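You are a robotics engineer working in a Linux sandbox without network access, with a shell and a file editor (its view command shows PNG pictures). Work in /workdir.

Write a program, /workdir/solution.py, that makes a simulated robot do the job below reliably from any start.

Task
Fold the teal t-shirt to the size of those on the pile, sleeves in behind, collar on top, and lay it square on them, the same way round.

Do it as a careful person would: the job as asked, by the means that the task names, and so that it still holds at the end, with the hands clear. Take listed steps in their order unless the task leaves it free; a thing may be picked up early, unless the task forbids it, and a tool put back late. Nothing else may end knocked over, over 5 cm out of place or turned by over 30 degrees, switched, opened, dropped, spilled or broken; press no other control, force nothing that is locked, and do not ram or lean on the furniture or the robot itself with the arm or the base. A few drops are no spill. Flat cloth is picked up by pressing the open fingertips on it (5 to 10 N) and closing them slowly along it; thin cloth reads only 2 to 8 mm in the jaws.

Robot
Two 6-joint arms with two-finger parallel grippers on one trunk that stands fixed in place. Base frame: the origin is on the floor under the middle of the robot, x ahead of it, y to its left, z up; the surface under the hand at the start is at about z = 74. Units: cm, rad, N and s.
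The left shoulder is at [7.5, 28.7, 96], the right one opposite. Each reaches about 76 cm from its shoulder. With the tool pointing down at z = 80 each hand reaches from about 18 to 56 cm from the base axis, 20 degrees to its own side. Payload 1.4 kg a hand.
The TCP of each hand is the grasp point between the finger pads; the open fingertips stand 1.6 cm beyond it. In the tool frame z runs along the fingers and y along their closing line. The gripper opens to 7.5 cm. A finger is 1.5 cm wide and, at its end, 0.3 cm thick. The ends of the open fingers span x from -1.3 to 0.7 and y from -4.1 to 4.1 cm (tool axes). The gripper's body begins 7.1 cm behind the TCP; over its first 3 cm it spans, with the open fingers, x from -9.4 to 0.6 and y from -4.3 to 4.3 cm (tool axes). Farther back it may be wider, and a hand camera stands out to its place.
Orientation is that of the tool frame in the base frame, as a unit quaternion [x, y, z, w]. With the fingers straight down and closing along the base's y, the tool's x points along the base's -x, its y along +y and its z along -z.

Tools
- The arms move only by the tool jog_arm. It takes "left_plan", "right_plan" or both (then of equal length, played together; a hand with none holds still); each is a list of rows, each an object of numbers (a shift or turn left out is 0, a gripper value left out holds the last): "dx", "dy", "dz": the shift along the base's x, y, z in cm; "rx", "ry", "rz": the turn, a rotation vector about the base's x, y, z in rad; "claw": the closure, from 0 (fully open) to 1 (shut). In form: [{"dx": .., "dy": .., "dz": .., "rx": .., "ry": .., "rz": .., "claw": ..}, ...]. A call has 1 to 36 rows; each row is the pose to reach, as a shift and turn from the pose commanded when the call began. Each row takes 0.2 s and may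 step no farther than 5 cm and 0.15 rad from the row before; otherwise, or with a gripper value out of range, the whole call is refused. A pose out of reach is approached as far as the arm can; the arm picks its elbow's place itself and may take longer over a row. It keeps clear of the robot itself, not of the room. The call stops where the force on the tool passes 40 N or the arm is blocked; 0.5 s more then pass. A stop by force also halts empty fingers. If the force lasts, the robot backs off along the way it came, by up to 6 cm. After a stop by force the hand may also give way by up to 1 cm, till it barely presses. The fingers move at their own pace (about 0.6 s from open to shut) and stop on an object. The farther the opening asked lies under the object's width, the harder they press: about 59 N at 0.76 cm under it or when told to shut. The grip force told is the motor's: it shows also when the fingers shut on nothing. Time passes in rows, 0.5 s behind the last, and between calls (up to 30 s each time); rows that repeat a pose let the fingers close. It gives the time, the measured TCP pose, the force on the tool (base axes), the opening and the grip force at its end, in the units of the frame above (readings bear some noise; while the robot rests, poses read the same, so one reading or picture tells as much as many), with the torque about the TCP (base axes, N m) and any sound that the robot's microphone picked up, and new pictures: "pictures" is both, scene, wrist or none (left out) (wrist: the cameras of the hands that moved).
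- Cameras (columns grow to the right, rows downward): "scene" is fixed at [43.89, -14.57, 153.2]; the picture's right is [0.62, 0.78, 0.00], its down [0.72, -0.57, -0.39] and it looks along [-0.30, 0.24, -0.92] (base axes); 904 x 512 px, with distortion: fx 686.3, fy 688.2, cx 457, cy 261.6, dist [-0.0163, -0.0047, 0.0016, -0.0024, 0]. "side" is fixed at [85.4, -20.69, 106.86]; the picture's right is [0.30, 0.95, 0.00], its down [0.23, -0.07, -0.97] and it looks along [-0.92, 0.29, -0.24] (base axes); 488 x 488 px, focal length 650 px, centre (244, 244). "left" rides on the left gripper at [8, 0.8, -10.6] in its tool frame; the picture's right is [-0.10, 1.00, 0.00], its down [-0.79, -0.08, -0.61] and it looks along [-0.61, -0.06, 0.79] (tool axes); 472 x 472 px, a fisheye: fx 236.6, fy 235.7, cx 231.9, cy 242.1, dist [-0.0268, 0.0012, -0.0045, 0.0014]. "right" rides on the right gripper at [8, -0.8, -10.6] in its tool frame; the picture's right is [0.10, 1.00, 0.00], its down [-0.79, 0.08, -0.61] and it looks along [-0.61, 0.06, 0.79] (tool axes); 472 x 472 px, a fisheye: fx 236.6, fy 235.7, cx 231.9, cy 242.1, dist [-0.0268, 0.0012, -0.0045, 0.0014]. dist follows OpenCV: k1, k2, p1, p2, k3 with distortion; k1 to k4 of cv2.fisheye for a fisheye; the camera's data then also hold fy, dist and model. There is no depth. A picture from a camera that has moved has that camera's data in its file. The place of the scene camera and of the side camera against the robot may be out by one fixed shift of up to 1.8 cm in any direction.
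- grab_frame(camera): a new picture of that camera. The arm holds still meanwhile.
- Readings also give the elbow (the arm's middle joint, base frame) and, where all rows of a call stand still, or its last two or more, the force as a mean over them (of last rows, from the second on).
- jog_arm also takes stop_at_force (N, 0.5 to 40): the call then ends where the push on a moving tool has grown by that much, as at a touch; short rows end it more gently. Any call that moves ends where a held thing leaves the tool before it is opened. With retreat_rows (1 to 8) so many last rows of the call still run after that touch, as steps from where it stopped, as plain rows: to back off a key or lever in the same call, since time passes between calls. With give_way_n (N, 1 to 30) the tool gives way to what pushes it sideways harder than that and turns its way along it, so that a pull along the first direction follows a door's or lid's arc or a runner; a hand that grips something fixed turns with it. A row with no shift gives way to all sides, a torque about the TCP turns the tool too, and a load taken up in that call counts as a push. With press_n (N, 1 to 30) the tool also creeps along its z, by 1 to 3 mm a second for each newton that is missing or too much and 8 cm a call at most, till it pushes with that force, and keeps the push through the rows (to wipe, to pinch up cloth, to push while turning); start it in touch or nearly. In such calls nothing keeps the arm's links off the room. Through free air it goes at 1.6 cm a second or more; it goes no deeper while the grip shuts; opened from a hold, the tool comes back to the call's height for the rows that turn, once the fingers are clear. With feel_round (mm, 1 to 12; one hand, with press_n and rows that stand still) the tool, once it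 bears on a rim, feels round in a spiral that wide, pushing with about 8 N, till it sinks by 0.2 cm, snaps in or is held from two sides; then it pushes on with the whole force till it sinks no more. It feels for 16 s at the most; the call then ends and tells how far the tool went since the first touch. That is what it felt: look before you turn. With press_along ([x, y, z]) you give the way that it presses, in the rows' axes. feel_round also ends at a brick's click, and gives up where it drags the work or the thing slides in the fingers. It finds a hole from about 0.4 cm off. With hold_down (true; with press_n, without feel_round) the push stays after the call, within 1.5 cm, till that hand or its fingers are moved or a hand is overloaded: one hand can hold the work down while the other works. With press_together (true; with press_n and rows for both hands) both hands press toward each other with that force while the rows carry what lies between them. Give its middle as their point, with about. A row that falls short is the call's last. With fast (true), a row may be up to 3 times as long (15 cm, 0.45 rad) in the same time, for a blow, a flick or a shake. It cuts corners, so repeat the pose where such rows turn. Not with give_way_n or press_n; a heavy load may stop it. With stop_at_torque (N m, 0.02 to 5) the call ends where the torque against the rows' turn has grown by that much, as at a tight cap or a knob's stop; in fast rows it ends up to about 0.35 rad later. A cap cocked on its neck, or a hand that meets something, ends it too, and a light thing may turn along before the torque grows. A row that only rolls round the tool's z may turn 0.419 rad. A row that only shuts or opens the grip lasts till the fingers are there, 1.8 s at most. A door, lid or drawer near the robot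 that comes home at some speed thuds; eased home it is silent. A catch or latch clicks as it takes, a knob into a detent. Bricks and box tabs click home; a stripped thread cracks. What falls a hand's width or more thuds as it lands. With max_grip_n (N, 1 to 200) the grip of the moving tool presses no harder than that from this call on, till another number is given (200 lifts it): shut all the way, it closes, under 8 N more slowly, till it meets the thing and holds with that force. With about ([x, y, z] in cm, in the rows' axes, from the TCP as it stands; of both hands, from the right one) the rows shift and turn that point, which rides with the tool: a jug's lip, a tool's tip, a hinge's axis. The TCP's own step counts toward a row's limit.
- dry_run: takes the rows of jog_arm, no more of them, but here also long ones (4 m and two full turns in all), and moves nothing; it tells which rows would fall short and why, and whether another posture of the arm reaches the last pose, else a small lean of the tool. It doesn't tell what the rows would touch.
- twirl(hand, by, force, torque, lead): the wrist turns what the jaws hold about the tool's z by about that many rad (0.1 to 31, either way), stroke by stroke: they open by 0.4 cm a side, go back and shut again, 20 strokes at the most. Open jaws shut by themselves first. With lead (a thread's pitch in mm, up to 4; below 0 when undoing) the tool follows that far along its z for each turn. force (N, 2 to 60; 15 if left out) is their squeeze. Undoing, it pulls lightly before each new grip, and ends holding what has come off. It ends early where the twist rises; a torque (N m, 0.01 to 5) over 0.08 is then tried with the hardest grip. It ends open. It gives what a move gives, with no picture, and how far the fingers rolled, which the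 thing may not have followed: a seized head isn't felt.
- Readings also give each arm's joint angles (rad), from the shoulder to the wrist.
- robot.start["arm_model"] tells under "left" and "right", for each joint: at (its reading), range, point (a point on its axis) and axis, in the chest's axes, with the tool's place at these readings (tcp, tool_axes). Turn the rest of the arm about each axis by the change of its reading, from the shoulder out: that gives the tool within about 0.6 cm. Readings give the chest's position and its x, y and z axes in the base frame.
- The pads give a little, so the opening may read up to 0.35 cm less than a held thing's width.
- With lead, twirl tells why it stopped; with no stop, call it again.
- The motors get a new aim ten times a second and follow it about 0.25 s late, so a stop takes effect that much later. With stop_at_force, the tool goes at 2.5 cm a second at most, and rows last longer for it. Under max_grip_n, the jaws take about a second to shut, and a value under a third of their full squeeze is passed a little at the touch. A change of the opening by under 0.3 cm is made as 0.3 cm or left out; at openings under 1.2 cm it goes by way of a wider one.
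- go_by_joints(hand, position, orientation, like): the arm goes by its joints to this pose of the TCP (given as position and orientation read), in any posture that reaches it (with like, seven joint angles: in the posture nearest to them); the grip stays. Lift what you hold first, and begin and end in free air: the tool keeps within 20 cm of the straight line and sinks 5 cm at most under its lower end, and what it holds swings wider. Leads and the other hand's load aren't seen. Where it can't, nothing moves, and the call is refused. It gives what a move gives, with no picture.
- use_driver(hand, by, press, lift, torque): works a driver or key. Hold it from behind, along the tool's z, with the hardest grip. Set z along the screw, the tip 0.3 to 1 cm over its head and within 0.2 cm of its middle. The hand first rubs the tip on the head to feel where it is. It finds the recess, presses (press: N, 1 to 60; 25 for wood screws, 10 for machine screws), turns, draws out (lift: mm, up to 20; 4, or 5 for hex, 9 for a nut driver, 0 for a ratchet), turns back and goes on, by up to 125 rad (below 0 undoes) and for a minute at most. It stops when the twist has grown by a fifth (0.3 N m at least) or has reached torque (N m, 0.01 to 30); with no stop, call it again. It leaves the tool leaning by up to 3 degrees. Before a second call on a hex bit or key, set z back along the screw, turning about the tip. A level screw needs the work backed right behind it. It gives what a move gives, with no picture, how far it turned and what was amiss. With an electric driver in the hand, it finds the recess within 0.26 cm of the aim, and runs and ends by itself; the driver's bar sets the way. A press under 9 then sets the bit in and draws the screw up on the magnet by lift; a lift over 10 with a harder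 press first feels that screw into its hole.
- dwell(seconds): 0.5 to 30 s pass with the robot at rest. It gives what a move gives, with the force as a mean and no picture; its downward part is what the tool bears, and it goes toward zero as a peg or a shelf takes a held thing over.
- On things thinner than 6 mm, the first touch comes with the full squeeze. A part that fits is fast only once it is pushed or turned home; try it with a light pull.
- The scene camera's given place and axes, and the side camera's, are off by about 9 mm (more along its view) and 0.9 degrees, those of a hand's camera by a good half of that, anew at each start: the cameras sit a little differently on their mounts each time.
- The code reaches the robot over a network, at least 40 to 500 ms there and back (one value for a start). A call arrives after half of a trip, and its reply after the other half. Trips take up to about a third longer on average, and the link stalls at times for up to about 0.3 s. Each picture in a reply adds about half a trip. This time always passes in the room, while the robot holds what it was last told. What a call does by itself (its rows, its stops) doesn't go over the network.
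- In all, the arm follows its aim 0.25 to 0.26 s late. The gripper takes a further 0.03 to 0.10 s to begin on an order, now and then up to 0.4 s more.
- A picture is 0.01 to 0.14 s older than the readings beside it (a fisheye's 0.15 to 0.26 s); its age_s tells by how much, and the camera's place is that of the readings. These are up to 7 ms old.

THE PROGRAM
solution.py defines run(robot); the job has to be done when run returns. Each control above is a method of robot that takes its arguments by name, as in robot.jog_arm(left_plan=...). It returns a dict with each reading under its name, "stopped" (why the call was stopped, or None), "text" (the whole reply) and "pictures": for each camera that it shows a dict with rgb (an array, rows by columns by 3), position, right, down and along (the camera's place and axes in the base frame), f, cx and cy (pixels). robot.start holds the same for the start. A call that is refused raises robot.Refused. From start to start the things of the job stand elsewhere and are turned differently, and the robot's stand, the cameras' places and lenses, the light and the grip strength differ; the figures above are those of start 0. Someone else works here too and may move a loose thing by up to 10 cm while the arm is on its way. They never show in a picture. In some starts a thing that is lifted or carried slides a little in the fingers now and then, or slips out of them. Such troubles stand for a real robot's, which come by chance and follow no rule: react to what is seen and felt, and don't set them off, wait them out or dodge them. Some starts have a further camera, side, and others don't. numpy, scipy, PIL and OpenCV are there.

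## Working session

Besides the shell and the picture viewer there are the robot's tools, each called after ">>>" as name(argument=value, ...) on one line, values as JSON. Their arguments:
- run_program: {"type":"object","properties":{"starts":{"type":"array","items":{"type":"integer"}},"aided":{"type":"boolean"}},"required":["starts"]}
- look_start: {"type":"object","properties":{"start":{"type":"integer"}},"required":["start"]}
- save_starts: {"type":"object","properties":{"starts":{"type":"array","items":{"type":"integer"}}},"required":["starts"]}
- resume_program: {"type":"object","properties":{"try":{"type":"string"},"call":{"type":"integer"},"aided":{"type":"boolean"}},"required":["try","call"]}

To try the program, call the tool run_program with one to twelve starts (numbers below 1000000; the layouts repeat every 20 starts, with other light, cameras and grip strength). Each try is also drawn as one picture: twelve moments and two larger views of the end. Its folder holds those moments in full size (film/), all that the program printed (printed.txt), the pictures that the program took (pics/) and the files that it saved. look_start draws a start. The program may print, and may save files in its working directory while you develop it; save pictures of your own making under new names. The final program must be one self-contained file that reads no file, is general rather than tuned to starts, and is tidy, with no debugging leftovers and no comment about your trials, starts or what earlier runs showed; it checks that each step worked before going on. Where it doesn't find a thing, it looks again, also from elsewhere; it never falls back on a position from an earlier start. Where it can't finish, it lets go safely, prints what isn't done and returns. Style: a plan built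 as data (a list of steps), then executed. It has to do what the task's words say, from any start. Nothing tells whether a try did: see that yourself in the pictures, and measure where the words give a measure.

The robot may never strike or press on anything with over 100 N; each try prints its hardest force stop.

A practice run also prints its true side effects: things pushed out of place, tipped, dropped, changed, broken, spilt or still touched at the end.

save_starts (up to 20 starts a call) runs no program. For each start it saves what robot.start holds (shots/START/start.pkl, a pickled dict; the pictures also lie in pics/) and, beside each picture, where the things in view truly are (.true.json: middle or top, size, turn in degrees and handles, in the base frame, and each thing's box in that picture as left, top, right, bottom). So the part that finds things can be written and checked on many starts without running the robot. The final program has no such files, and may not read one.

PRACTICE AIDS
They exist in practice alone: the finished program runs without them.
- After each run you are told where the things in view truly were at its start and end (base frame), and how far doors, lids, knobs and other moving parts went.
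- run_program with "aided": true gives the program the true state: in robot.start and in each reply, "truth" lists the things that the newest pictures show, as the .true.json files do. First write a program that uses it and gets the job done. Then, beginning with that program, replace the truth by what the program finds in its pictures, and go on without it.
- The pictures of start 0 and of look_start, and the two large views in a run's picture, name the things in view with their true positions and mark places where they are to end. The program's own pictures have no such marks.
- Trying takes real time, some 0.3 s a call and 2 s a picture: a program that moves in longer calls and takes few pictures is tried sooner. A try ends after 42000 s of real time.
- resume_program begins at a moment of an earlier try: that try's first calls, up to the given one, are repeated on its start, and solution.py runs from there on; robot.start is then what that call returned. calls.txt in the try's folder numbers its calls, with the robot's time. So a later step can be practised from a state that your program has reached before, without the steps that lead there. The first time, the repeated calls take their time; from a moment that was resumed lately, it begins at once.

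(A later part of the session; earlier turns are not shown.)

```bash
cd /workdir; cat src/e_job.py; cat dev/variants.py dev/harness.py dev/build.sh
```

```text
# ------------------------------------------------------------------ the job

UP = np.array([0, 0, 1.0])
PILE_TOP = TABLE + 4.2
PRESS = 7.0                 # N on the fingertips while they pinch
DESCENT = [(2.5, 0), (1.5, 0), (0.8, 0), (0.3, 0), (-0.2, 0), (-0.2, 0.33), (-0.2, 0.67), (-0.2, 1)]
LEFT_PARKED = Goal(np.array([33.0, 36, 93]), pointing(-30, 5), OPEN)
SHIRT_VIEWS = [Goal(np.array([30.0, -3, 101]), pointing(5, 22), OPEN),
               Goal(np.array([36.0, -7, 99]), pointing(22, 22), OPEN),
               Goal(np.array([36.0, -14, 99]), pointing(0, 22), OPEN)]
FOLDED_VIEWS = [Goal(np.array([32.0, -1, 99]), pointing(5, 13), OPEN),
                Goal(np.array([28.0, -8, 101]), pointing(0, 10), OPEN)] + SHIRT_VIEWS
PILE_VIEWS = [Goal(np.array([34.0, -37, 99]), pointing(0, 15), OPEN),
              Goal(np.array([38.0, -30, 100]), pointing(-10, 22), OPEN),
              Goal(np.array([30.0, -44, 100]), pointing(0, 14), OPEN),
              Goal(np.array([30.0, -22, 100]), pointing(0, 14), OPEN)]


class Moved(Trouble):
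    """The thing is no longer where it was seen."""


def arch(start, end, rise, count=8):
    """Goals from one place over to the other, as high as the cloth in the hand allows."""
    return [between(start, end, part).moved(UP * rise * (1 - abs(2 * part - 1) ** V["arch"]))
            for part in np.arange(1, count + 1) / count]


class Job:
    def __init__(self, robot):
        self.hands = Hands(robot)
        for name in HANDS:
            if name in robot.start["pictures"]:
                self.hands[name].view(robot.start["pictures"][name])
        self.shirt = self.pile = self.size = self.room = self.seen = None

    # -------------------------------------------------------------- looking

    def survey(self, find, height, stations):
        """Look from one station after another till the whole thing is in sight."""
        colours, seen = np.zeros(MAP_XY.shape[:2] + (3,), np.uint8), np.zeros(MAP_XY.shape[:2], bool)
        for station in stations:
            self.hands.move({"left": [LEFT_PARKED], "right": [station]}, step=4.5, wait=1)
            new, sight = self.hands.view("right").from_above(height)
            colours, seen = np.where(seen[..., None], colours, new), seen | sight
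            found = find(colours, seen)
            if found and found.hidden < 0.01:
                break
        if not found or found.hidden > 0.1:
            raise Trouble("it is not in sight")
        self.seen = colours, seen
        return found

    def look_at_shirt(self, height, stations=SHIRT_VIEWS):
        self.shirt = self.survey(find_shirt, height, stations)

    def look_at_pile(self):
        """The pile's frame runs from the middle of its fold toward the collar."""
        outline = self.survey(find_pile, PILE_TOP - 1.2, PILE_VIEWS)
        frame, *size = outline.box(bearing(outline.centre - print_on(outline, self.seen[0])))
        self.size = np.array(size) + [1.2, 0.8]
        self.pile = Frame(frame.point(-size[0] / 2, 0), frame.angle)
        note("pile", pile=self.pile, size=self.size)

    # -------------------------------------------------------------- handling cloth

    def pinch(self, grips, height):
        """Pinch the cloth at these goals, after a look from close by. Gives how far each hand was off."""
        self.hands.move({name: [goal.moved(6 * UP)] for name, goal in grips.items()}, step=4.5, wait=1)
        slips = {}
        for name, goal in grips.items():
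            slips[name], doubt = slip_of(self.hands.view(name), self.shirt, goal.tip[:2], height)
            note("slip", name=name, slip=slips[name], doubt=doubt, goal=goal)
            if doubt > 0.4:
                raise Moved("the shirt has moved")
        grips = {name: goal.moved(-slips[name] * [1, 1, 0]) for name, goal in grips.items()}
        self.hands.move({name: [goal.moved(z * UP, push=part * PRESS) for z, part in DESCENT]
                         for name, goal in grips.items()}, step=2.0)
        for _ in range(4):
            sunk = {name: self.hands[name].goal.tip[2] - self.hands[name].truly(self.hands[name].joints)[0][2]
                    for name in grips}
            note("sunk", sunk=sunk)
            if max(sunk.values()) < 0.2:
                break
            self.hands.move({name: [self.hands[name].goal.moved(-UP * (depth + 0.2) * (depth >= 0.2))]
                             for name, depth in sunk.items()})
        if V["close"] == 0:
            self.hands.move({name: [self.hands[name].goal._replace(opening=0.0)] for name in grips}, wait=1)
        elif V["close"] == 1:
            self.hands.move({name: [self.hands[name].goal._replace(opening=0.0)] for name in grips}, wait=2, max_grip_n=55)
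        widths = {name: self.hands[name].opening for name in grips}
        note("held", widths=widths)
        if min(widths.values()) < 0.07:
            raise Trouble("the fingers shut on nothing")
        return {name: self.hands[name].goal._replace(push=0.0) for name in grips}

    def let_go(self, ways):
        """Open the fingers and brush the held end over, each hand along its way."""
        paths = {}
        for name, way in ways.items():
            goal, way = self.hands[name].goal, at(way, 0)
            paths[name] = [goal.moved(0.5 * way, opening=V["open"]), goal.moved(1.2 * way, opening=V["open"]),
                           goal.moved(2.0 * way + 0.2 * UP, opening=V["open"]),
                           goal.moved(V["brush"] * way + 0.8 * UP, opening=V["open"]),
                           goal.moved(2.5 * way + 9 * UP, opening=V["open"])]
        self.hands.move(paths, step=3.0)

    # -------------------------------------------------------------- the steps

    def find_things(self):
        self.look_at_pile()
        self.look_at_shirt(TABLE + 1)
        self.room = free_depth(*self.seen, self.shirt)
        self.hands.view("left")

    def lay_out(self):
        """Lift the shirt by its near shoulder and hem corner; lay it flat, with the near side folded in."""
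        first, second = max(self.shirt.hull_sides(), key=lambda side: np.linalg.norm(side[1] - side[0]))
        on_fold = np.abs(Frame(first, bearing(second - first)).local(self.shirt.points)[:, 1]) < 0.8
        fold = fit_line(self.shirt.points[on_fold], 90)
        local = fold.local(self.shirt.points)
        hem = fold.point(*corner(local[local[:, 0] > local[:, 0].max() - 8], 1, 1) - [2.3, 0.6])
        shoulder = fold.point(local[:, 0].min() + 1.3, 2.3)
        held = self.pinch({"left": self.hands["left"].upright(at(hem, TABLE + 0.2), fold.angle - 185, 4.5),
                           "right": self.hands["right"].upright(at(shoulder, TABLE + 0.2), fold.angle + 2, 5.0)},
                          TABLE + 1)

        near = float(np.clip(min(26.0, self.room[1] - 33.5), max(24.5, self.room[0] + 2.5), 32))
        pile_side = max(self.pile.point(s, -self.size[1] / 2)[1] for s in (0, self.size[0]))
        right = float(np.clip(pile_side + 7.5, V["y"], -11))
        note("place", near=near, right=right, room=self.room)

        def path(name, y, yaw, points):
            return [held[name].moved(7 * UP)] + [Goal(np.array([near + x, y, TABLE + z]), pointing(yaw, lean, 0), 0.0)
                                                 for x, z, lean in points]
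        a, h, land = V["hem"]
        left = path("left", right + 39.5, -90, [(20, 24, 25), (V["out"], 39.5, 50), (V["out"], 39.5, 50), (V["out"] - V["back"], 31, 40), (8, 16.5, 10),
                                                (a, h, 0), ((a + land) / 2 + 0.5, h - 1.5, 0), (land, 1.8, 0)])
        right = path("right", right, 90, [(20, 23, 25), (V["out"], 38.5, 50), (V["out"], 38.5, 50), (V["out"] - V["back"], 28, 40), (8, 11.5, 10),
                                          (V["sh"][0], 3, 0), (V["sh"][0] * 0.3 + V["sh"][1] * 0.7, 2, 0), (V["sh"][1], 1.6, 0)])
        self.hands.move({"left": left[:4], "right": right[:4]}, step=4.5)
        self.hands.move({"left": left[4:], "right": right[4:]})
        self.let_go({"left": toward(0), "right": V["sh"][2] * toward(180)})
        self.look_at_shirt(TABLE + 0.5)

    def body_frame(self):
        """A frame from the middle of the collar toward the hem, and the outline in it."""
        local = Frame(self.shirt.centre, 90).local(self.shirt.points)
        s, t = corner(local[local[:, 0] > local[:, 0].max() - 12], 1, 1)
        side = (local[:, 0] > s - 19) & (local[:, 0] < s - 2) & (local[:, 1] > t - 5)
        angle = fit_line(self.shirt.points[side], 90).angle
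        frame = Frame(np.mean(collar_tips(self.shirt, angle), 0), angle)
        return frame, frame.local(self.shirt.points)

    def fold_far_side(self):
        """Fold the far side and its sleeve in."""
        frame, local = self.body_frame()
        hem = corner(local[local[:, 0] > local[:, 0].max() - 12], 1, 1)
        cuff = corner(local[local[:, 0] < 24], -0.2, 1)
        note("flat", frame=frame, hem=hem, cuff=cuff)
        spots = {"left": hem - V["fhem"], "right": cuff + V["cuff"]}
        held = self.pinch({
            "left": self.hands["left"].upright(at(frame.point(*spots["left"]), TABLE + 0.2), frame.angle - 180, V["fopen"]),
            "right": self.hands["right"].upright(at(frame.point(*spots["right"]), TABLE + 0.2), frame.angle - 18, V["fopen"])},
            TABLE + 0.5)
        paths = {}
        for name, yaw, edge in (("left", frame.angle - 180, V["edges"][0]), ("right", frame.angle, V["edges"][1])):
            s, t = spots[name]
            span = t - V["grab"] - edge
            end = Goal(at(frame.point(s, edge - span + V["loss"]), TABLE + V["fz"]), pointing(yaw, V["farlean"], frame.angle - 90), 0.0)
            paths[name] = arch(held[name], end, 0.8 * span)
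        self.hands.move(paths, step=3.0)
        self.let_go({name: toward(frame.angle + 90) for name in HANDS})
        self.look_at_shirt(TABLE + 0.8, FOLDED_VIEWS)

    def strip_frame(self):
        """As body_frame, once both sides are folded in."""
        local = Frame(self.shirt.centre, 90).local(self.shirt.points)
        middle = np.abs(local[:, 0]) < 16
        angle = np.mean([fit_line(self.shirt.points[middle & (side * local[:, 1] > 0)], 90).angle for side in (1, -1)])
        frame = Frame(np.mean(collar_tips(self.shirt, angle), 0), angle)
        return frame, frame.local(self.shirt.points)

    def fold_in_half(self):
        frame, local = self.strip_frame()

        def sides(s):
            band = local[np.abs(local[:, 0] - s) < 2.5, 1]
            return np.median(band[band > 0]), np.median(band[band < 0])
        end = local[:, 0].max()
        hem = {side: np.median(local[(local[:, 0] > end - 5) & (np.abs(local[:, 1] - 5 * side) < 1.5), 0]) for side in (1, -1)}
        note("strip", frame=frame, hem=hem, widths=[sides(s) for s in (7, 15, 23, 31, end - 5)])
        shift = np.mean(sides(8)) - np.mean(sides(end - 5))
        turn, grips, ends = frame.angle - 90, {}, {}
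        for name, t, side, (first, last, inset, inward) in zip(HANDS, sides(end - 5), (1, -1), (V["hl"], V["hr"])):
            grips[name] = Goal(at(frame.point(hem[side] - inset, t - side * inward), TABLE + 0.3),
                               pointing(first[0] + turn, first[1], first[2] + turn), V["hopen"])
            ends[name] = Goal(at(frame.point(V["lands"] + inset, t + shift - side * (inward - V["spread"])), TABLE + V["hz"]),
                              pointing(last[0] + turn, last[1], last[2] + turn), 0.0)
        held = self.pinch(grips, TABLE + 0.8)
        paths = {name: arch(held[name], ends[name], V["rise"] * (end - V["lands"]) / 2, 10) for name in HANDS}
        self.hands.move({name: path[:5] for name, path in paths.items()})
        self.hands.move({name: path[5:] for name, path in paths.items()})
        self.let_go({name: V["hbrush"] * toward(frame.angle + 180) for name in HANDS})
        self.look_at_shirt(TABLE + 1.5, FOLDED_VIEWS)

    def lay_on_pile(self):
        self.look_at_pile()
        way = -90
        box, length, width = self.shirt.box(way)
        note("packet", box=box, length=length, width=width)
        held = self.pinch({"right": self.hands["right"].upright(
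            at(box.point(-length / 2 + V["deep"], 0), TABLE + 0.6), box.angle - way, V["wide"])}, TABLE + 1.8)["right"]
        yaw = box.angle - way

        def over(frame, s, z, yaw, lean):
            place = frame.point(s, 0)
            return Goal(at(place, z), pointing(yaw, lean, bearing(place - self.hands["right"].points[0][:2])), 0.0)
        peel = [over(box, -length / 2 + 4, TABLE + 8, yaw, 5), over(box, 0, TABLE + 17, yaw, 15),
                over(box, length / 2 - 3, TABLE + 27, yaw, 25), over(box, length / 2 - 3, TABLE + 31, yaw, 30)]
        self.hands.move({"right": peel}, step=3.0, wait=1)
        yaw, far = self.pile.angle - 90, self.size[0]
        out, stop = V["beyond"], V["stop"]
        self.hands.move({"right": [over(self.pile, far + out, PILE_TOP + 27, yaw, 35)]}, step=3.0, wait=2)
        spy(self)
        self.hands.move({"right": [over(self.pile, far + out - 1, PILE_TOP + 21, yaw, 30),
                                   over(self.pile, far / 2 + out - 2, PILE_TOP + 12, yaw, 15)]}, step=2.5)
        spy(self)
        self.hands.move({"right": [over(self.pile, stop + 4, PILE_TOP + 5, yaw, 5),
                                   over(self.pile, stop, PILE_TOP + 2.5, yaw, 0)]}, step=2.5)
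        spy(self)
        self.let_go({"right": toward(self.pile.angle + 180)})
        spy(self)
        self.shirt = self.survey(find_shirt, PILE_TOP + 1.2, PILE_VIEWS)


PLAN = [Job.find_things, Job.lay_out, Job.fold_far_side, Job.fold_in_half, Job.lay_on_pile]


def run(robot):
    job = Job(robot)
    for step in PLAN:
        step(job)
L1 = ((-25, 0, -25), (0, 32, -80), 1.0, 2.0)
L2 = ((-10, 0, -10), (10, 32, -80), 0.5, 1.8)
L3 = ((-90, 30, -109), (-90, 36, -105), 0.8, 1.0)
L4 = ((-45, 12, -45), (-15, 32, -80), 1.5, 1.8)
R1 = ((58, 28, 55), (0, 30, 95), 1.3, 1.0)
R2 = ((58, 28, 55), (30, 30, 95), 1.3, 1.0)
R3 = ((82, 33, 68), (82, 38, 70), 0.8, 1.0)
R4 = ((58, 28, 55), (-15, 30, 95), 1.0, 0.6)
V = dict(arch=1.5, close=0, open=3.5, brush=3.5, y=-17.5, hem=(-2.2, 5.8, 3.7), sh=(2, 1, 0.7), out=28, back=2,
         cuff=(1.0, -1.0), grab=1.5, loss=1.3, farlean=25, edges=(10.4, 10.2), fopen=4.5, fhem=(2.0, 0.6), fz=2.2,
         hl=L1, hr=R1, hopen=4.5, lands=8, hz=3.5, spread=0.3, hbrush=1,
         rise=0.7, deep=1.0, wide=6.0, beyond=3, stop=2.0, film=())
VARIANTS = [dict(),
            dict(hl=L2, hr=R2, out=31, back=5, deep=2.0, wide=7.5, stop=4.5),
            dict(hl=L3, hr=R3, out=31, back=3, farlean=35, deep=0.0, wide=6, stop=1.5),
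            dict(hl=L4, hr=R4, sh=(2, 2, 0.3), cuff=(3.5, -1.6), deep=3.0, wide=5, stop=4.5),
            dict(hl=L2, hr=R4, out=31, back=5, cuff=(3.5, -1.0), fopen=3.5, lands=9.5, beyond=0),
            dict(hl=L3, hr=R3, sh=(3, 2, -0.5), fz=1.5, hopen=3.5, lands=9.5, deep=0, wide=4.5, stop=1, beyond=5),
            dict(hopen=3.5, hz=2.5, out=30, back=6, cuff=(0, -1.0), deep=0.5, wide=4.5, stop=1.5),
            dict(hl=L2, hr=R2, sh=(3, 2, -0.5), cuff=(0, -1.0), farlean=35, lands=9.5, hbrush=1.4, deep=2.0, wide=7.5, beyond=0, stop=4.5),
            dict(hl=L1, hr=R3, sh=(2, 2, 0.3), out=31, back=3, cuff=(5.0, -2.2), deep=1.5, wide=6, stop=3),
            dict(hl=L4, hr=R1, fopen=3.0, fhem=(1.2, 0.0), cuff=(1.0, -0.2), grab=0.8, rise=0.5, deep=0, wide=7.5, stop=2),
            dict(hl=L2, hr=R1, out=31, back=5, farlean=35, hopen=5.5, rise=0.85, beyond=6, deep=1, wide=7.5, stop=3),
            dict(hl=L3, hr=R3, sh=(3, 2, -0.5), out=30, back=6, cuff=(2.5, -1.2), hz=5, lands=9, hbrush=1.5, deep=4, wide=6, stop=6)]

# ---- development harness
import os, pickle, time, traceback, sys
LOG = []
def _short(v):
    if isinstance(v, np.ndarray): return np.round(v, 2).tolist()
    if isinstance(v, (float, np.floating)): return round(float(v), 2)
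    if isinstance(v, Goal): return _short(v.tip)
    if isinstance(v, dict): return {k: _short(x) for k, x in v.items()}
    if isinstance(v, (tuple, list)): return [_short(x) for x in v]
    return v
def _plain(v):
    if isinstance(v, dict): return {k: _plain(x) for k, x in v.items()}
    if isinstance(v, (tuple, list)): return [_plain(x) for x in v]
    return v
def _stack():
    f, names = sys._getframe(), []
    while f:
        if f.f_code.co_filename == _stack.__code__.co_filename and f.f_code.co_name[0] not in '_<' and f.f_code.co_name not in ('run', 'note', 'call'): names.append(f.f_code.co_name)
        f = f.f_back
    return '/'.join(names[::-1])
def note(tag, **data):
    LOG.append(dict(kind='note', tag=tag, where=_stack(), **_plain(data)))
    open('log.txt', 'a').write(f"  # {tag} {_short(data)}\n")
def spy(job):
    if job.hands['left'].goal.tip[1] > 20:
        p = job.pile.point(11, 0)
        job.hands.move({'left': [Goal(np.array([min(p[0], 38), max(p[1] + 27, -10), 93]), pointing(-85, 30), OPEN)]}, step=4.5)
    job.hands.robot.grab_frame(camera='left')
class Recorder:
    def __init__(s, robot): s.r, s.start, s.Refused, s.t0, s.n, s.truth = robot, robot.start, robot.Refused, time.time(), 0, None
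    def __getattr__(s, name):
        def call(**kw):
            where = _stack()
            if name == 'jog_arm' and any(w in where for w in V.get('film', ())) and 'survey' not in where and 'pinch' not in where: kw = dict(kw, pictures='scene')
            rep = getattr(s.r, name)(**kw); s.n += 1; s.truth = rep.get('truth', s.truth)
            LOG.append(dict(kind=name, n=s.n, where=where, args=kw, reply=rep))
            o = f"{s.n} {name} {where} t={rep.get('time_s')} real={time.time()-s.t0:.0f} stop={rep.get('stopped')}"
            if name == 'jog_arm':
                for h in HANDS:
                    if h + '_plan' in kw: o += f" | {h[0]} n={len(kw[h+'_plan'])} p={rep[h+'_position']} F={rep[h+'_wrist_force']} w={rep[h+'_grip_width']} g={rep[h+'_grasp_force']}"
            open('log.txt', 'a').write(o + '\n')
            return rep
        return call
_move, _view, _run = Hands.move, Arm.view, run
def _move2(self, paths, *a, **k):
    _move(self, paths, *a, **k)
    note('miss', **{h: self[h].truly(self[h].joints)[0] - self[h].goal.tip for h in paths})
def _view2(self, picture):
    v = _view(self, picture)
    LOG.append(dict(kind='view', where=_stack(), name=self.name, errors=self.errors.copy(), data={k: x for k, x in v.__dict__.items() if k not in ('edges', 'lengths')}))
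    return v
Hands.move, Arm.view = _move2, _view2
def run(robot):
    number = int(os.getcwd().split('start')[-1].split('_')[0])
    V.update(VARIANTS[(number // 20) % len(VARIANTS)])
    note('variant', **V)
    try:
        _run(Recorder(robot))
    except Exception:
        print(traceback.format_exc().splitlines()[-1][-150:]); open('log.txt', 'a').write(traceback.format_exc())
    finally:
        pickle.dump(LOG, open('log.pkl', 'wb'))
cd /workdir; cat src/[a-e]_*.py dev/variants.py dev/harness.py > solution.py; python -c "import solution"
```

```bash
cd /workdir; cat dev/load.py dev/maps.py dev/final.py dev/spy.py dev/lg.sh dev/tile.py dev/fake.py; ls runs/011_start724 runs/011_start724/*/ | head -80; cat runs/011_start724/calls.txt
```

```text
import sys,pickle,glob,time,os,json
sys.path.insert(0,'dev')
exec(''.join(open(f).read() for f in sorted(glob.glob('src/[a-e]_*.py'))))
np.set_printoptions(precision=1,suppress=True,linewidth=200)
def ortho(v,z,B):
    import geo
    cam=dict(rgb=v.rgb,position=v.place,right=v.axes[0],down=v.axes[1],along=v.axes[2],f=v.focal[0],fy=v.focal[1],cx=v.centre[0],cy=v.centre[1],dist=v.dist,model='fisheye')
    im=geo.ortho(cam,*B,z=z); im=np.clip((im/255.)**0.8*255*1.1,0,255).astype(np.uint8)
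    return geo.grid(im,*B,step=10)
def dot(im,B,p,c=(0,255,255),r=3): cv2.circle(im,(int((B[3]-p[1])*B[4]),int((B[1]-p[0])*B[4])),r,c,-1)
def line(im,B,P,c=(255,0,0),closed=True): cv2.polylines(im,[np.int32([[(B[3]-p[1])*B[4],(B[1]-p[0])*B[4]] for p in P])],closed,c,1)
def sheet(ims,cols,out):
    ims=list(ims)
    while len(ims)%cols: ims.append(np.zeros_like(ims[0]))
    cv2.imwrite(out,np.vstack([np.hstack(ims[i:i+cols]) for i in range(0,len(ims),cols)]),[1,87])
def thing(truth,name='teal'):
    return next((t for t in truth or [] if name in t['name']),None)
import solution as _S
def load(d):
    return pickle.load(open(d+'/log.pkl','rb'))
def mkview(e):
    v=View.__new__(View); v.__dict__.update(e['data']); return v
exec(open('dev/load.py').read())
# maps.py out run where cols [B,z] : last survey view of that step for each start
out,run,where,cols=sys.argv[1],sys.argv[2],sys.argv[3],int(sys.argv[4]); ims=[]
a=list(map(float,(sys.argv[5] if len(sys.argv)>5 else '20,64,-26,29,7,74.6').split(','))); B=a[:5]
for d in sorted(glob.glob(f'runs/{run}_*'),key=lambda d:int(d.split('start')[-1])):
    if not os.path.exists(d+'/log.pkl'): continue
    L=load(d); I=[i for i,e in enumerate(L) if e['kind']=='view' and where in e['where'] and 'survey' in e['where'] and 'look_at_pile' not in e['where']]
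    if not I: continue
    e=L[I[0]]; im=ortho(mkview(e),a[5],B); t=thing(L[I[0]-1]['reply'].get('truth'))
    if t:
        for p in t['own_corners']+[t['neck']]: dot(im,B,p,r=2)
    cv2.putText(im,d.split('start')[-1],(30,18),0,0.6,(255,0,0),2); ims.append(im)
sheet(ims,cols,out)
exec(open('dev/load.py').read())
# final.py out run cols : last view of each start over the pile, in the pile's frame
out,run,cols=sys.argv[1],sys.argv[2],int(sys.argv[3]); ims=[]
for d in sorted(glob.glob(f'runs/{run}_*'),key=lambda d:int(d.split('start')[-1])):
    if not os.path.exists(d+'/log.pkl'): continue
    L=load(d); I=[i for i,e in enumerate(L) if e['kind']=='view' and 'pile' in e['where'] and 'survey' in e['where'] and 'look_at_pile' not in e['where']]
    if not I: continue
    e=L[I[-1]]; tr=L[I[-1]-1]['reply'].get('truth'); y=thing(tr,'yellow t'); t=thing(tr)
    if not y: continue
    c=np.round(y['centre'][:2]); B=[c[0]-20,c[0]+20,c[1]-17,c[1]+17,9]
    im=ortho(mkview(e),79.5,B); F=Frame(np.array(y['centre'][:2]),y['yaw']+90)
    line(im,B,[F.point(a*11.45,b*9.45) for a,b in((1,1),(1,-1),(-1,-1),(-1,1))])
    txt=''
    if t:
        for p in t['own_corners']+[t['neck']]: dot(im,B,p,r=2)
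        line(im,B,t['corners'],(0,0,255)); txt=f" top {t['top_z']}"
    cv2.putText(im,d.split('start')[-1]+txt,(30,18),0,0.6,(255,0,0),2); ims.append(im)
sheet(ims,cols,out)
exec(open('dev/load.py').read())
# spy.py out run starts... : left-camera pictures during the carry, as level pinhole views
out,run=sys.argv[1],sys.argv[2]; rows=[]
for k in sys.argv[3:]:
    L=load(f'runs/{run}_start{k}'); ims=[]
    for e in L:
        if e['kind']=='grab_frame' and 'spy' in e['where']:
            p=e['reply']['pictures']['left']; v=View.__new__(View); v.focal=np.array([p['f'],p['fy']]); v.centre=np.array([p['cx'],p['cy']]); v.dist=np.array(p['dist']); v.axes=np.array([p[n] for n in('right','down','along')]); v.place=np.array(p['position'])
            y=thing(e['reply'].get('truth'),'yellow t') or y0; y0=y; c=y['centre']
            X,Z=np.meshgrid(np.linspace(c[0]+22,c[0]-18,300),np.linspace(108,68,300))
            px=v.pixels(np.dstack([X,np.full_like(X,c[1]),Z])).astype(np.float32)
            im=cv2.remap(np.ascontiguousarray(p['rgb'][...,::-1]),px[...,0],px[...,1],cv2.INTER_CUBIC); im=np.uint8((im/255.)**0.7*255)
            cv2.putText(im,k,(3,14),0,0.5,(0,255,255),1); ims.append(im)
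    rows+=ims; n=len(ims)
sheet(rows,n,out)
# lg.sh run_start tailcount
grep -v '^ *File\|^    \|^Trace\|variant' /workdir/runs/$1/log.txt | sed 's/real=[0-9]* //; s/stop=None//; s#/move/jog##; s/jog_arm //; s/grab_frame/GF/' | tail -$2 | cut -c1-${3:-260}
import sys, cv2, numpy as np
# tile.py out cols height files...
out,cols,H=sys.argv[1],int(sys.argv[2]),int(sys.argv[3]); ims=[]
for f in sys.argv[4:]:
    im=cv2.imread(f); im=cv2.resize(im,(int(im.shape[1]*H/im.shape[0]),H),interpolation=cv2.INTER_AREA if H<im.shape[0] else cv2.INTER_CUBIC)
    cv2.putText(im,f.split('/')[-1][:-4],(3,14),0,0.5,(0,255,255),1); ims.append(im)
rows=[np.hstack(ims[i:i+cols]) for i in range(0,len(ims),cols)]
W=max(r.shape[1] for r in rows)
cv2.imwrite(out,np.vstack([np.pad(r,((0,0),(0,W-r.shape[1]),(0,0))) for r in rows]),[1,88])
# kinematic stand-in: canned flat shapes, no physics; only to catch coding errors
import sys,pickle,os,copy; sys.path.insert(0,'/workdir'); import numpy as np, cv2
import solution as S
from scipy.spatial.transform import Rotation
num=int(sys.argv[1]); start=pickle.load(open(f'/workdir/shots/4/start.pkl','rb'))
d=f'/tmp/fake_start{num}'; os.makedirs(d,exist_ok=True); os.chdir(d); open('log.txt','w')
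def poly(P): return np.int32([[(x+20)*4,(y+100)*4] for x,y in P])
F=S.Frame(np.array([36.,-18]),90); PF=S.Frame(np.array([27.,-40]),10)
def fr(P,F=F): return [F.point(*p) for p in P]
STATES=[[(33.5,19),(42,18),(47,16.5),(44.5,5),(49,2),(51,7),(56.5,7),(52,-5),(44,-15),(36,-22),(32,-22),(30.5,-19)],
 fr([(-1.5,-5.2),(0,0),(-1.5,5.2),(2.1,13.4),(8,26),(15.5,21.5),(16,16.7),(41.1,16.5),(41.1,-9),(0.7,-9.3)]),
 fr([(-1.5,-5.2),(0,0),(-1.5,5.2),(0.7,9.4),(41.1,9),(41.1,-9),(0.7,-9.3)]),
 fr([(-1.5,-5.2),(0,0),(-1.5,5.2),(0.7,9.4),(21.5,9),(21.5,-9),(0.7,-9.3)]),
 fr([(0,-9),(0,9),(21,9),(23,5),(22,0),(23,-5),(21,-9)],PF)]
class Fake:
    class Refused(Exception): pass
    def __init__(s):
        s.start=copy.deepcopy(start); s.arms={h:S.Arm(h,start) for h in S.HANDS}; s.t=0; s.state=0
        s.cmd={h:(a.tcp,a.tool) for h,a in s.arms.items()}
        s.cam={h:start['pictures'][h] for h in S.HANDS}
        s.rel={h:((np.array(c['position'])-s.cmd[h][0])@s.cmd[h][1],np.array([c[n] for n in('right','down','along')])@s.cmd[h][1]) for h,c in s.cam.items()}
        s.start['pictures']={h:s.pic(h) for h in S.HANDS}
    def pic(s,h):
        a=s.arms[h]; c=dict(s.cam[h]); c['position']=a.tcp+a.tool@s.rel[h][0]; c['right'],c['down'],c['along']=s.rel[h][1]@a.tool.T
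        m=np.zeros((800,600,3),np.uint8); m[:]=(120,70,30); m[160:640,160:480]=(200,180,150)
        cv2.fillPoly(m,[poly(fr([(0,-9),(0,9),(21.5,9),(21.5,-9)],PF))],(230,175,30)); cv2.circle(m,tuple(map(int,poly([PF.point(8,0)])[0])),15,(240,130,70),-1)
        cv2.fillPoly(m,[poly(STATES[min(s.state,4)])],(40,140,125))
        v=S.View.__new__(S.View); v.focal=np.array([c['f'],c['fy']]); v.centre=np.array([c['cx'],c['cy']]); v.dist=np.array(c['dist']); v.axes=np.array([c['right'],c['down'],c['along']])
        r=v.rays(np.stack(np.meshgrid(np.arange(472.),np.arange(472.)),-1)); k=(75-c['position'][2])/np.minimum(r[...,2],-1e-3)
        c['rgb']=cv2.remap(m,np.float32((c['position'][0]+k*r[...,0]+20)*4),np.float32((c['position'][1]+k*r[...,1]+100)*4),1); return c
    def reply(s):
        r=dict(time_s=round(s.t,1),stopped=None,text='',pictures={})
        for h,a in s.arms.items():
            r.update({h+'_position':a.tcp.round(2).tolist(),h+'_orientation':Rotation.from_matrix(a.tool).as_quat(),h+'_grip_width':a.opening,h+'_joint angles':np.insert(a.joints,2,0),h+'_wrist_force':[0,0,0],h+'_grasp_force':0})
        return r
    def grab_frame(s,camera): s.t+=0.3; r=s.reply(); r['pictures']={camera:s.pic(camera)} if camera in S.HANDS else {}; return r
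    def dry_run(s,**kw): return dict(text='')
    def jog_arm(s,**kw):
        opened=False
        for h,a in s.arms.items():
            if h+'_plan' not in kw: continue
            assert 1<=len(kw[h+'_plan'])<=36
            p0,R0=s.cmd[h]; lp,lR=p0,R0
            for row in kw[h+'_plan']:
                p=p0+[row['dx'],row['dy'],row['dz']]; R=S.turn_matrix([row['rx'],row['ry'],row['rz']])@R0
                assert np.linalg.norm(p-lp)<=5 and np.linalg.norm(S.turn_vector(R@lR.T))<=0.15; lp,lR=p,R
                q,miss,_=a.solve(S.Goal(p+S.TIP*R[:,2],R,0),a.joints)
                if miss>1.5: print('unreachable',h,p,miss)
                e=q-a.joints; a.joints=np.where(e>a.LAG_UP,q-a.LAG_UP,np.where(e<-a.LAG_DOWN,q+a.LAG_DOWN,a.joints))
                tip,tool=a.truly(a.joints)[:2]
                if tip[2]<74.2: a.joints=a.solve(S.Goal(S.at(tip,74.2),tool,0),a.joints)[0]
                w=max(0.3,7.5*(1-row['claw'])); opened|=a.opening<0.5 and w>0.5; a.opening=w
            s.cmd[h]=(p,R); a.tcp,a.tool=a.forward(a.joints)[:2]; n=len(kw[h+'_plan'])
        s.state+=opened; s.t+=0.2*n+0.8
        return s.reply()
S.View.mount=lambda s:None
S.run(Fake()); print(open('log.txt').read()[-int(sys.argv[2]):])
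runs/011_start724:
calls.txt
film
film.png
log.pkl
log.txt
pics
printed.txt
solution.py

runs/011_start724/film/:
00_0s.png
01_11s.png
02_16s.png
03_31s.png
04_39s.png
05_51s.png
06_59s.png
07_73s.png
08_80s.png
09_92s.png
10_99s.png
11_110s.png

runs/011_start724/pics/:
000_left.json
000_left.png
000_right.json
000_right.png
000_scene.json
000_scene.png
000_side.json
000_side.png
002_right.json
002_right.png
005_right.json
005_right.png
006_left.json
006_left.png
009_left.json
009_left.png
010_right.json
010_right.png
020_right.json
020_right.png
022_left.json
022_left.png
023_right.json
023_right.png
032_right.json
032_right.png
034_left.json
034_left.png
035_right.json
035_right.png
045_right.json
045_right.png
047_right.json
047_right.png
050_right.json
050_right.png
058_left.json
058_left.png
061_left.json
061_left.png
063_left.json
063_left.png
066_left.json
066_left.png
068_right.json
068_right.png
1 2.3 s jog_arm
2 2.7 s grab_frame
3 5.7 s jog_arm
4 6.0 s grab_frame
5 6.7 s grab_frame
6 10.8 s jog_arm
7 11.1 s grab_frame
8 11.7 s grab_frame
9 14.7 s jog_arm
10 16.5 s jog_arm
11 20.4 s jog_arm
12 25.0 s jog_arm
13 27.3 s jog_arm
14 31.2 s jog_arm
15 31.5 s grab_frame
16 35.1 s jog_arm
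17 35.5 s grab_frame
18 36.1 s grab_frame
19 39.0 s jog_arm
20 40.8 s jog_arm
21 45.1 s jog_arm
22 47.4 s jog_arm
23 51.2 s jog_arm
24 51.6 s grab_frame
25 54.8 s jog_arm
26 55.1 s grab_frame
27 55.7 s grab_frame
28 58.7 s jog_arm
29 60.4 s jog_arm
30 63.6 s jog_arm
31 66.3 s jog_arm
32 68.9 s jog_arm
33 72.6 s jog_arm
34 72.9 s grab_frame
35 75.8 s jog_arm
36 76.2 s grab_frame
37 80.0 s jog_arm
38 80.3 s grab_frame
39 83.2 s jog_arm
40 85.0 s jog_arm
41 88.8 s jog_arm
42 92.3 s jog_arm
43 95.6 s jog_arm
44 96.0 s grab_frame
45 99.1 s jog_arm
46 99.4 s grab_frame
47 101.7 s jog_arm
48 102.0 s grab_frame
49 104.5 s jog_arm
50 104.9 s grab_frame
51 108.8 s jog_arm
52 109.2 s grab_frame
```

View /workdir/start0/pics/000_scene.png

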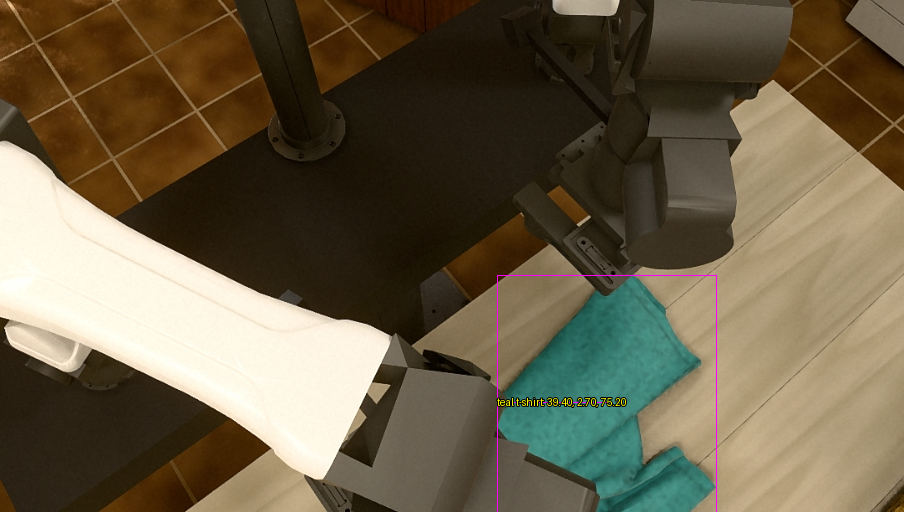

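View /workdir/runs/011_start724/film.png

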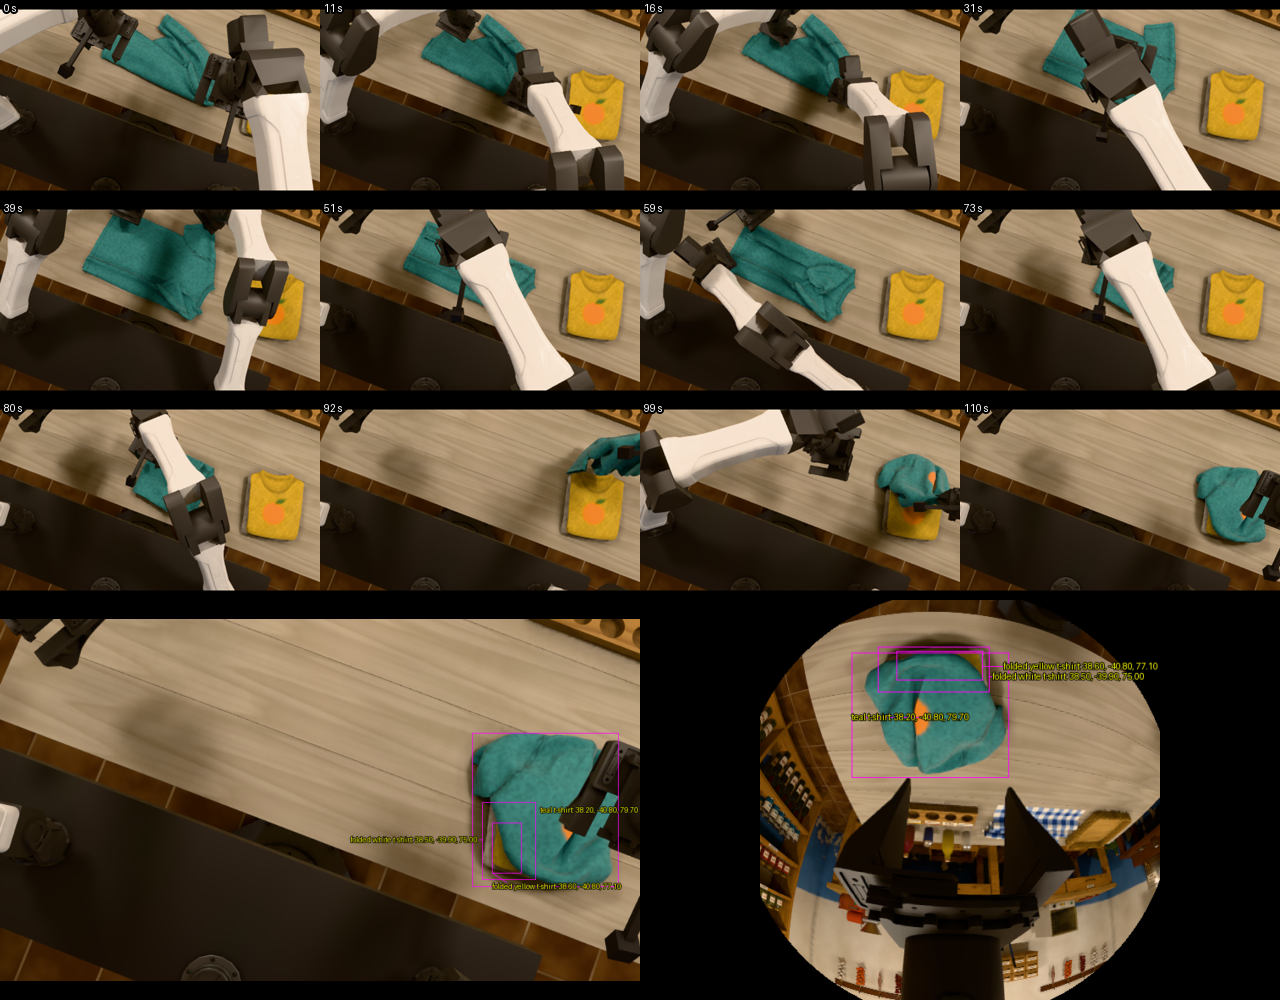

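```bash
cd /workdir; cat runs/011_start724/printed.txt | head -30; python dev/final.py view/f.jpg 011 4; python dev/spy.py view/s.jpg 011 724; sh dev/lg.sh 011_start724 45 230
```

```text
  # miss {'left': [-0.25, -0.08, 0.16], 'right': [1.25, -0.18, 0.97]}
  # held {'widths': {'left': 0.3, 'right': 0.28}}
30 fold_in_half t=63.6  | l n=11 p=[42.17, 5.29, 89.91] F=[-4.9, 1.8, -0.9] w=0.3 g=57.3 | r n=11 p=[26.82, 6.13, 89.83] F=[2.6, 2.9, 0.9] w=0.26 g=56.9
  # miss {'left': [-0.64, 0.16, 0.11], 'right': [0.37, -0.14, 0.07]}
31 fold_in_half t=66.3  | l n=9 p=[40.95, -10.54, 78.81] F=[0.5, 0.6, 1.0] w=0.3 g=57.2 | r n=9 p=[25.67, -10.9, 78.67] F=[-0.7, 0.6, 0.8] w=0.26 g=56.9
  # miss {'left': [-0.79, 0.21, -0.09], 'right': [0.28, -0.11, -0.24]}
32 fold_in_half/let_go t=68.9  | l n=8 p=[41.72, -13.61, 88.13] F=[-0.5, -0.1, -1.5] w=3.5 g=0.0 | r n=8 p=[26.01, -13.34, 88.35] F=[0.0, -0.4, -0.5] w=3.46 g=0.0
  # miss {'left': [0.17, -0.46, 0.26], 'right': [0.86, -0.0, 0.47]}
33 fold_in_half/look_at_shirt/survey t=72.6  | l n=14 p=[32.59, 36.17, 94.91] F=[2.1, 1.0, 0.6] w=7.5 g=0.0 | r n=14 p=[31.61, -1.21, 100.67] F=[-2.7, -3.4, -2.1] w=7.46 g=0.0
  # miss {'left': [-0.25, 0.08, 0.35], 'right': [-0.09, -0.23, 0.07]}
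34 GF fold_in_half/look_at_shirt/survey/view t=None 
35 lay_on_pile/look_at_pile/survey t=75.8  | l n=9 p=[33.03, 36.16, 94.48] F=[-0.8, 0.5, 0.8] w=7.5 g=0.0 | r n=9 p=[33.69, -37.28, 100.38] F=[-3.8, 2.2, -3.0] w=7.46 g=0.0
  # miss {'left': [0.14, 0.08, -0.12], 'right': [0.1, -0.31, -0.18]}
36 GF lay_on_pile/look_at_pile/survey/view t=None 
  # pile {'pile': [[27.62, -44.28], 15.88], 'size': [23.07, 18.97]}
  # packet {'box': [[34.29, -6.89], -98.0], 'length': 22.83, 'width': 20.65}
37 lay_on_pile/pinch t=80.0  | r n=13 p=[35.73, 3.36, 82.34] F=[-4.5, -3.4, -0.4] w=5.96 g=0.0
  # miss {'right': [-0.04, -0.06, 0.12]}
38 GF lay_on_pile/pinch/view t=None 
  # slip {'name': 'right', 'slip': [0.28, -0.07, -0.4], 'doubt': 0.0, 'goal': [35.74, 3.42, 74.6]}
39 lay_on_pile/pinch t=83.2  | r n=9 p=[35.76, 3.53, 76.11] F=[-0.5, 0.0, 9.7] w=5.95 g=0.0
  # miss {'right': [0.28, 0.04, 0.12]}
  # sunk {'sunk': {'right': -0.12}}
40 lay_on_pile/pinch t=85.0  | r n=2 p=[35.33, 3.01, 76.14] F=[-1.2, -1.6, 6.9] w=0.48 g=57.1
  # miss {'right': [-0.15, -0.45, 0.15]}
  # held {'widths': {'right': 0.48}}
41 lay_on_pile t=88.8  | r n=15 p=[31.72, -15.93, 106.49] F=[-0.2, 1.1, -2.2] w=0.47 g=56.8
  # miss {'right': [-0.73, -0.34, 0.07]}
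42 lay_on_pile t=92.3  | r n=13 p=[51.5, -37.02, 105.76] F=[-4.6, 1.6, -3.7] w=0.46 g=57.2
  # miss {'right': [-0.36, -0.06, -0.74]}
43 lay_on_pile/spy t=95.6  | l n=12 p=[37.84, -9.27, 94.32] F=[-4.0, 3.3, -0.1] w=7.5 g=0.1
  # miss {'left': [-0.05, -0.07, -0.07]}
44 GF lay_on_pile/spy t=None 
45 lay_on_pile t=99.1  | r n=10 p=[39.69, -40.81, 91.96] F=[4.1, -1.0, -0.1] w=0.46 g=56.9
  # miss {'right': [0.35, -0.06, 0.19]}
46 GF lay_on_pile/spy t=None 
47 lay_on_pile t=101.7  | r n=6 p=[29.96, -43.81, 82.42] F=[0.6, 1.2, 2.1] w=0.46 g=56.9
  # miss {'right': [0.46, -0.07, 0.11]}
48 GF lay_on_pile/spy t=None 
49 lay_on_pile/let_go t=104.5  | r n=7 p=[27.36, -44.85, 91.56] F=[0.2, -0.3, -1.7] w=3.46 g=0.0
  # miss {'right': [0.24, -0.52, 0.26]}
50 GF lay_on_pile/spy t=None 
51 lay_on_pile/survey t=108.8  | l n=14 p=[32.5, 36.2, 94.62] F=[-2.8, -0.9, -1.0] w=7.5 g=0.0 | r n=14 p=[33.37, -36.98, 100.72] F=[0.7, -0.5, -0.9] w=7.46 g=0.1
  # miss {'left': [-0.43, 0.12, 0.0], 'right': [-0.22, 0.01, 0.22]}
52 GF lay_on_pile/survey/view t=None 
```

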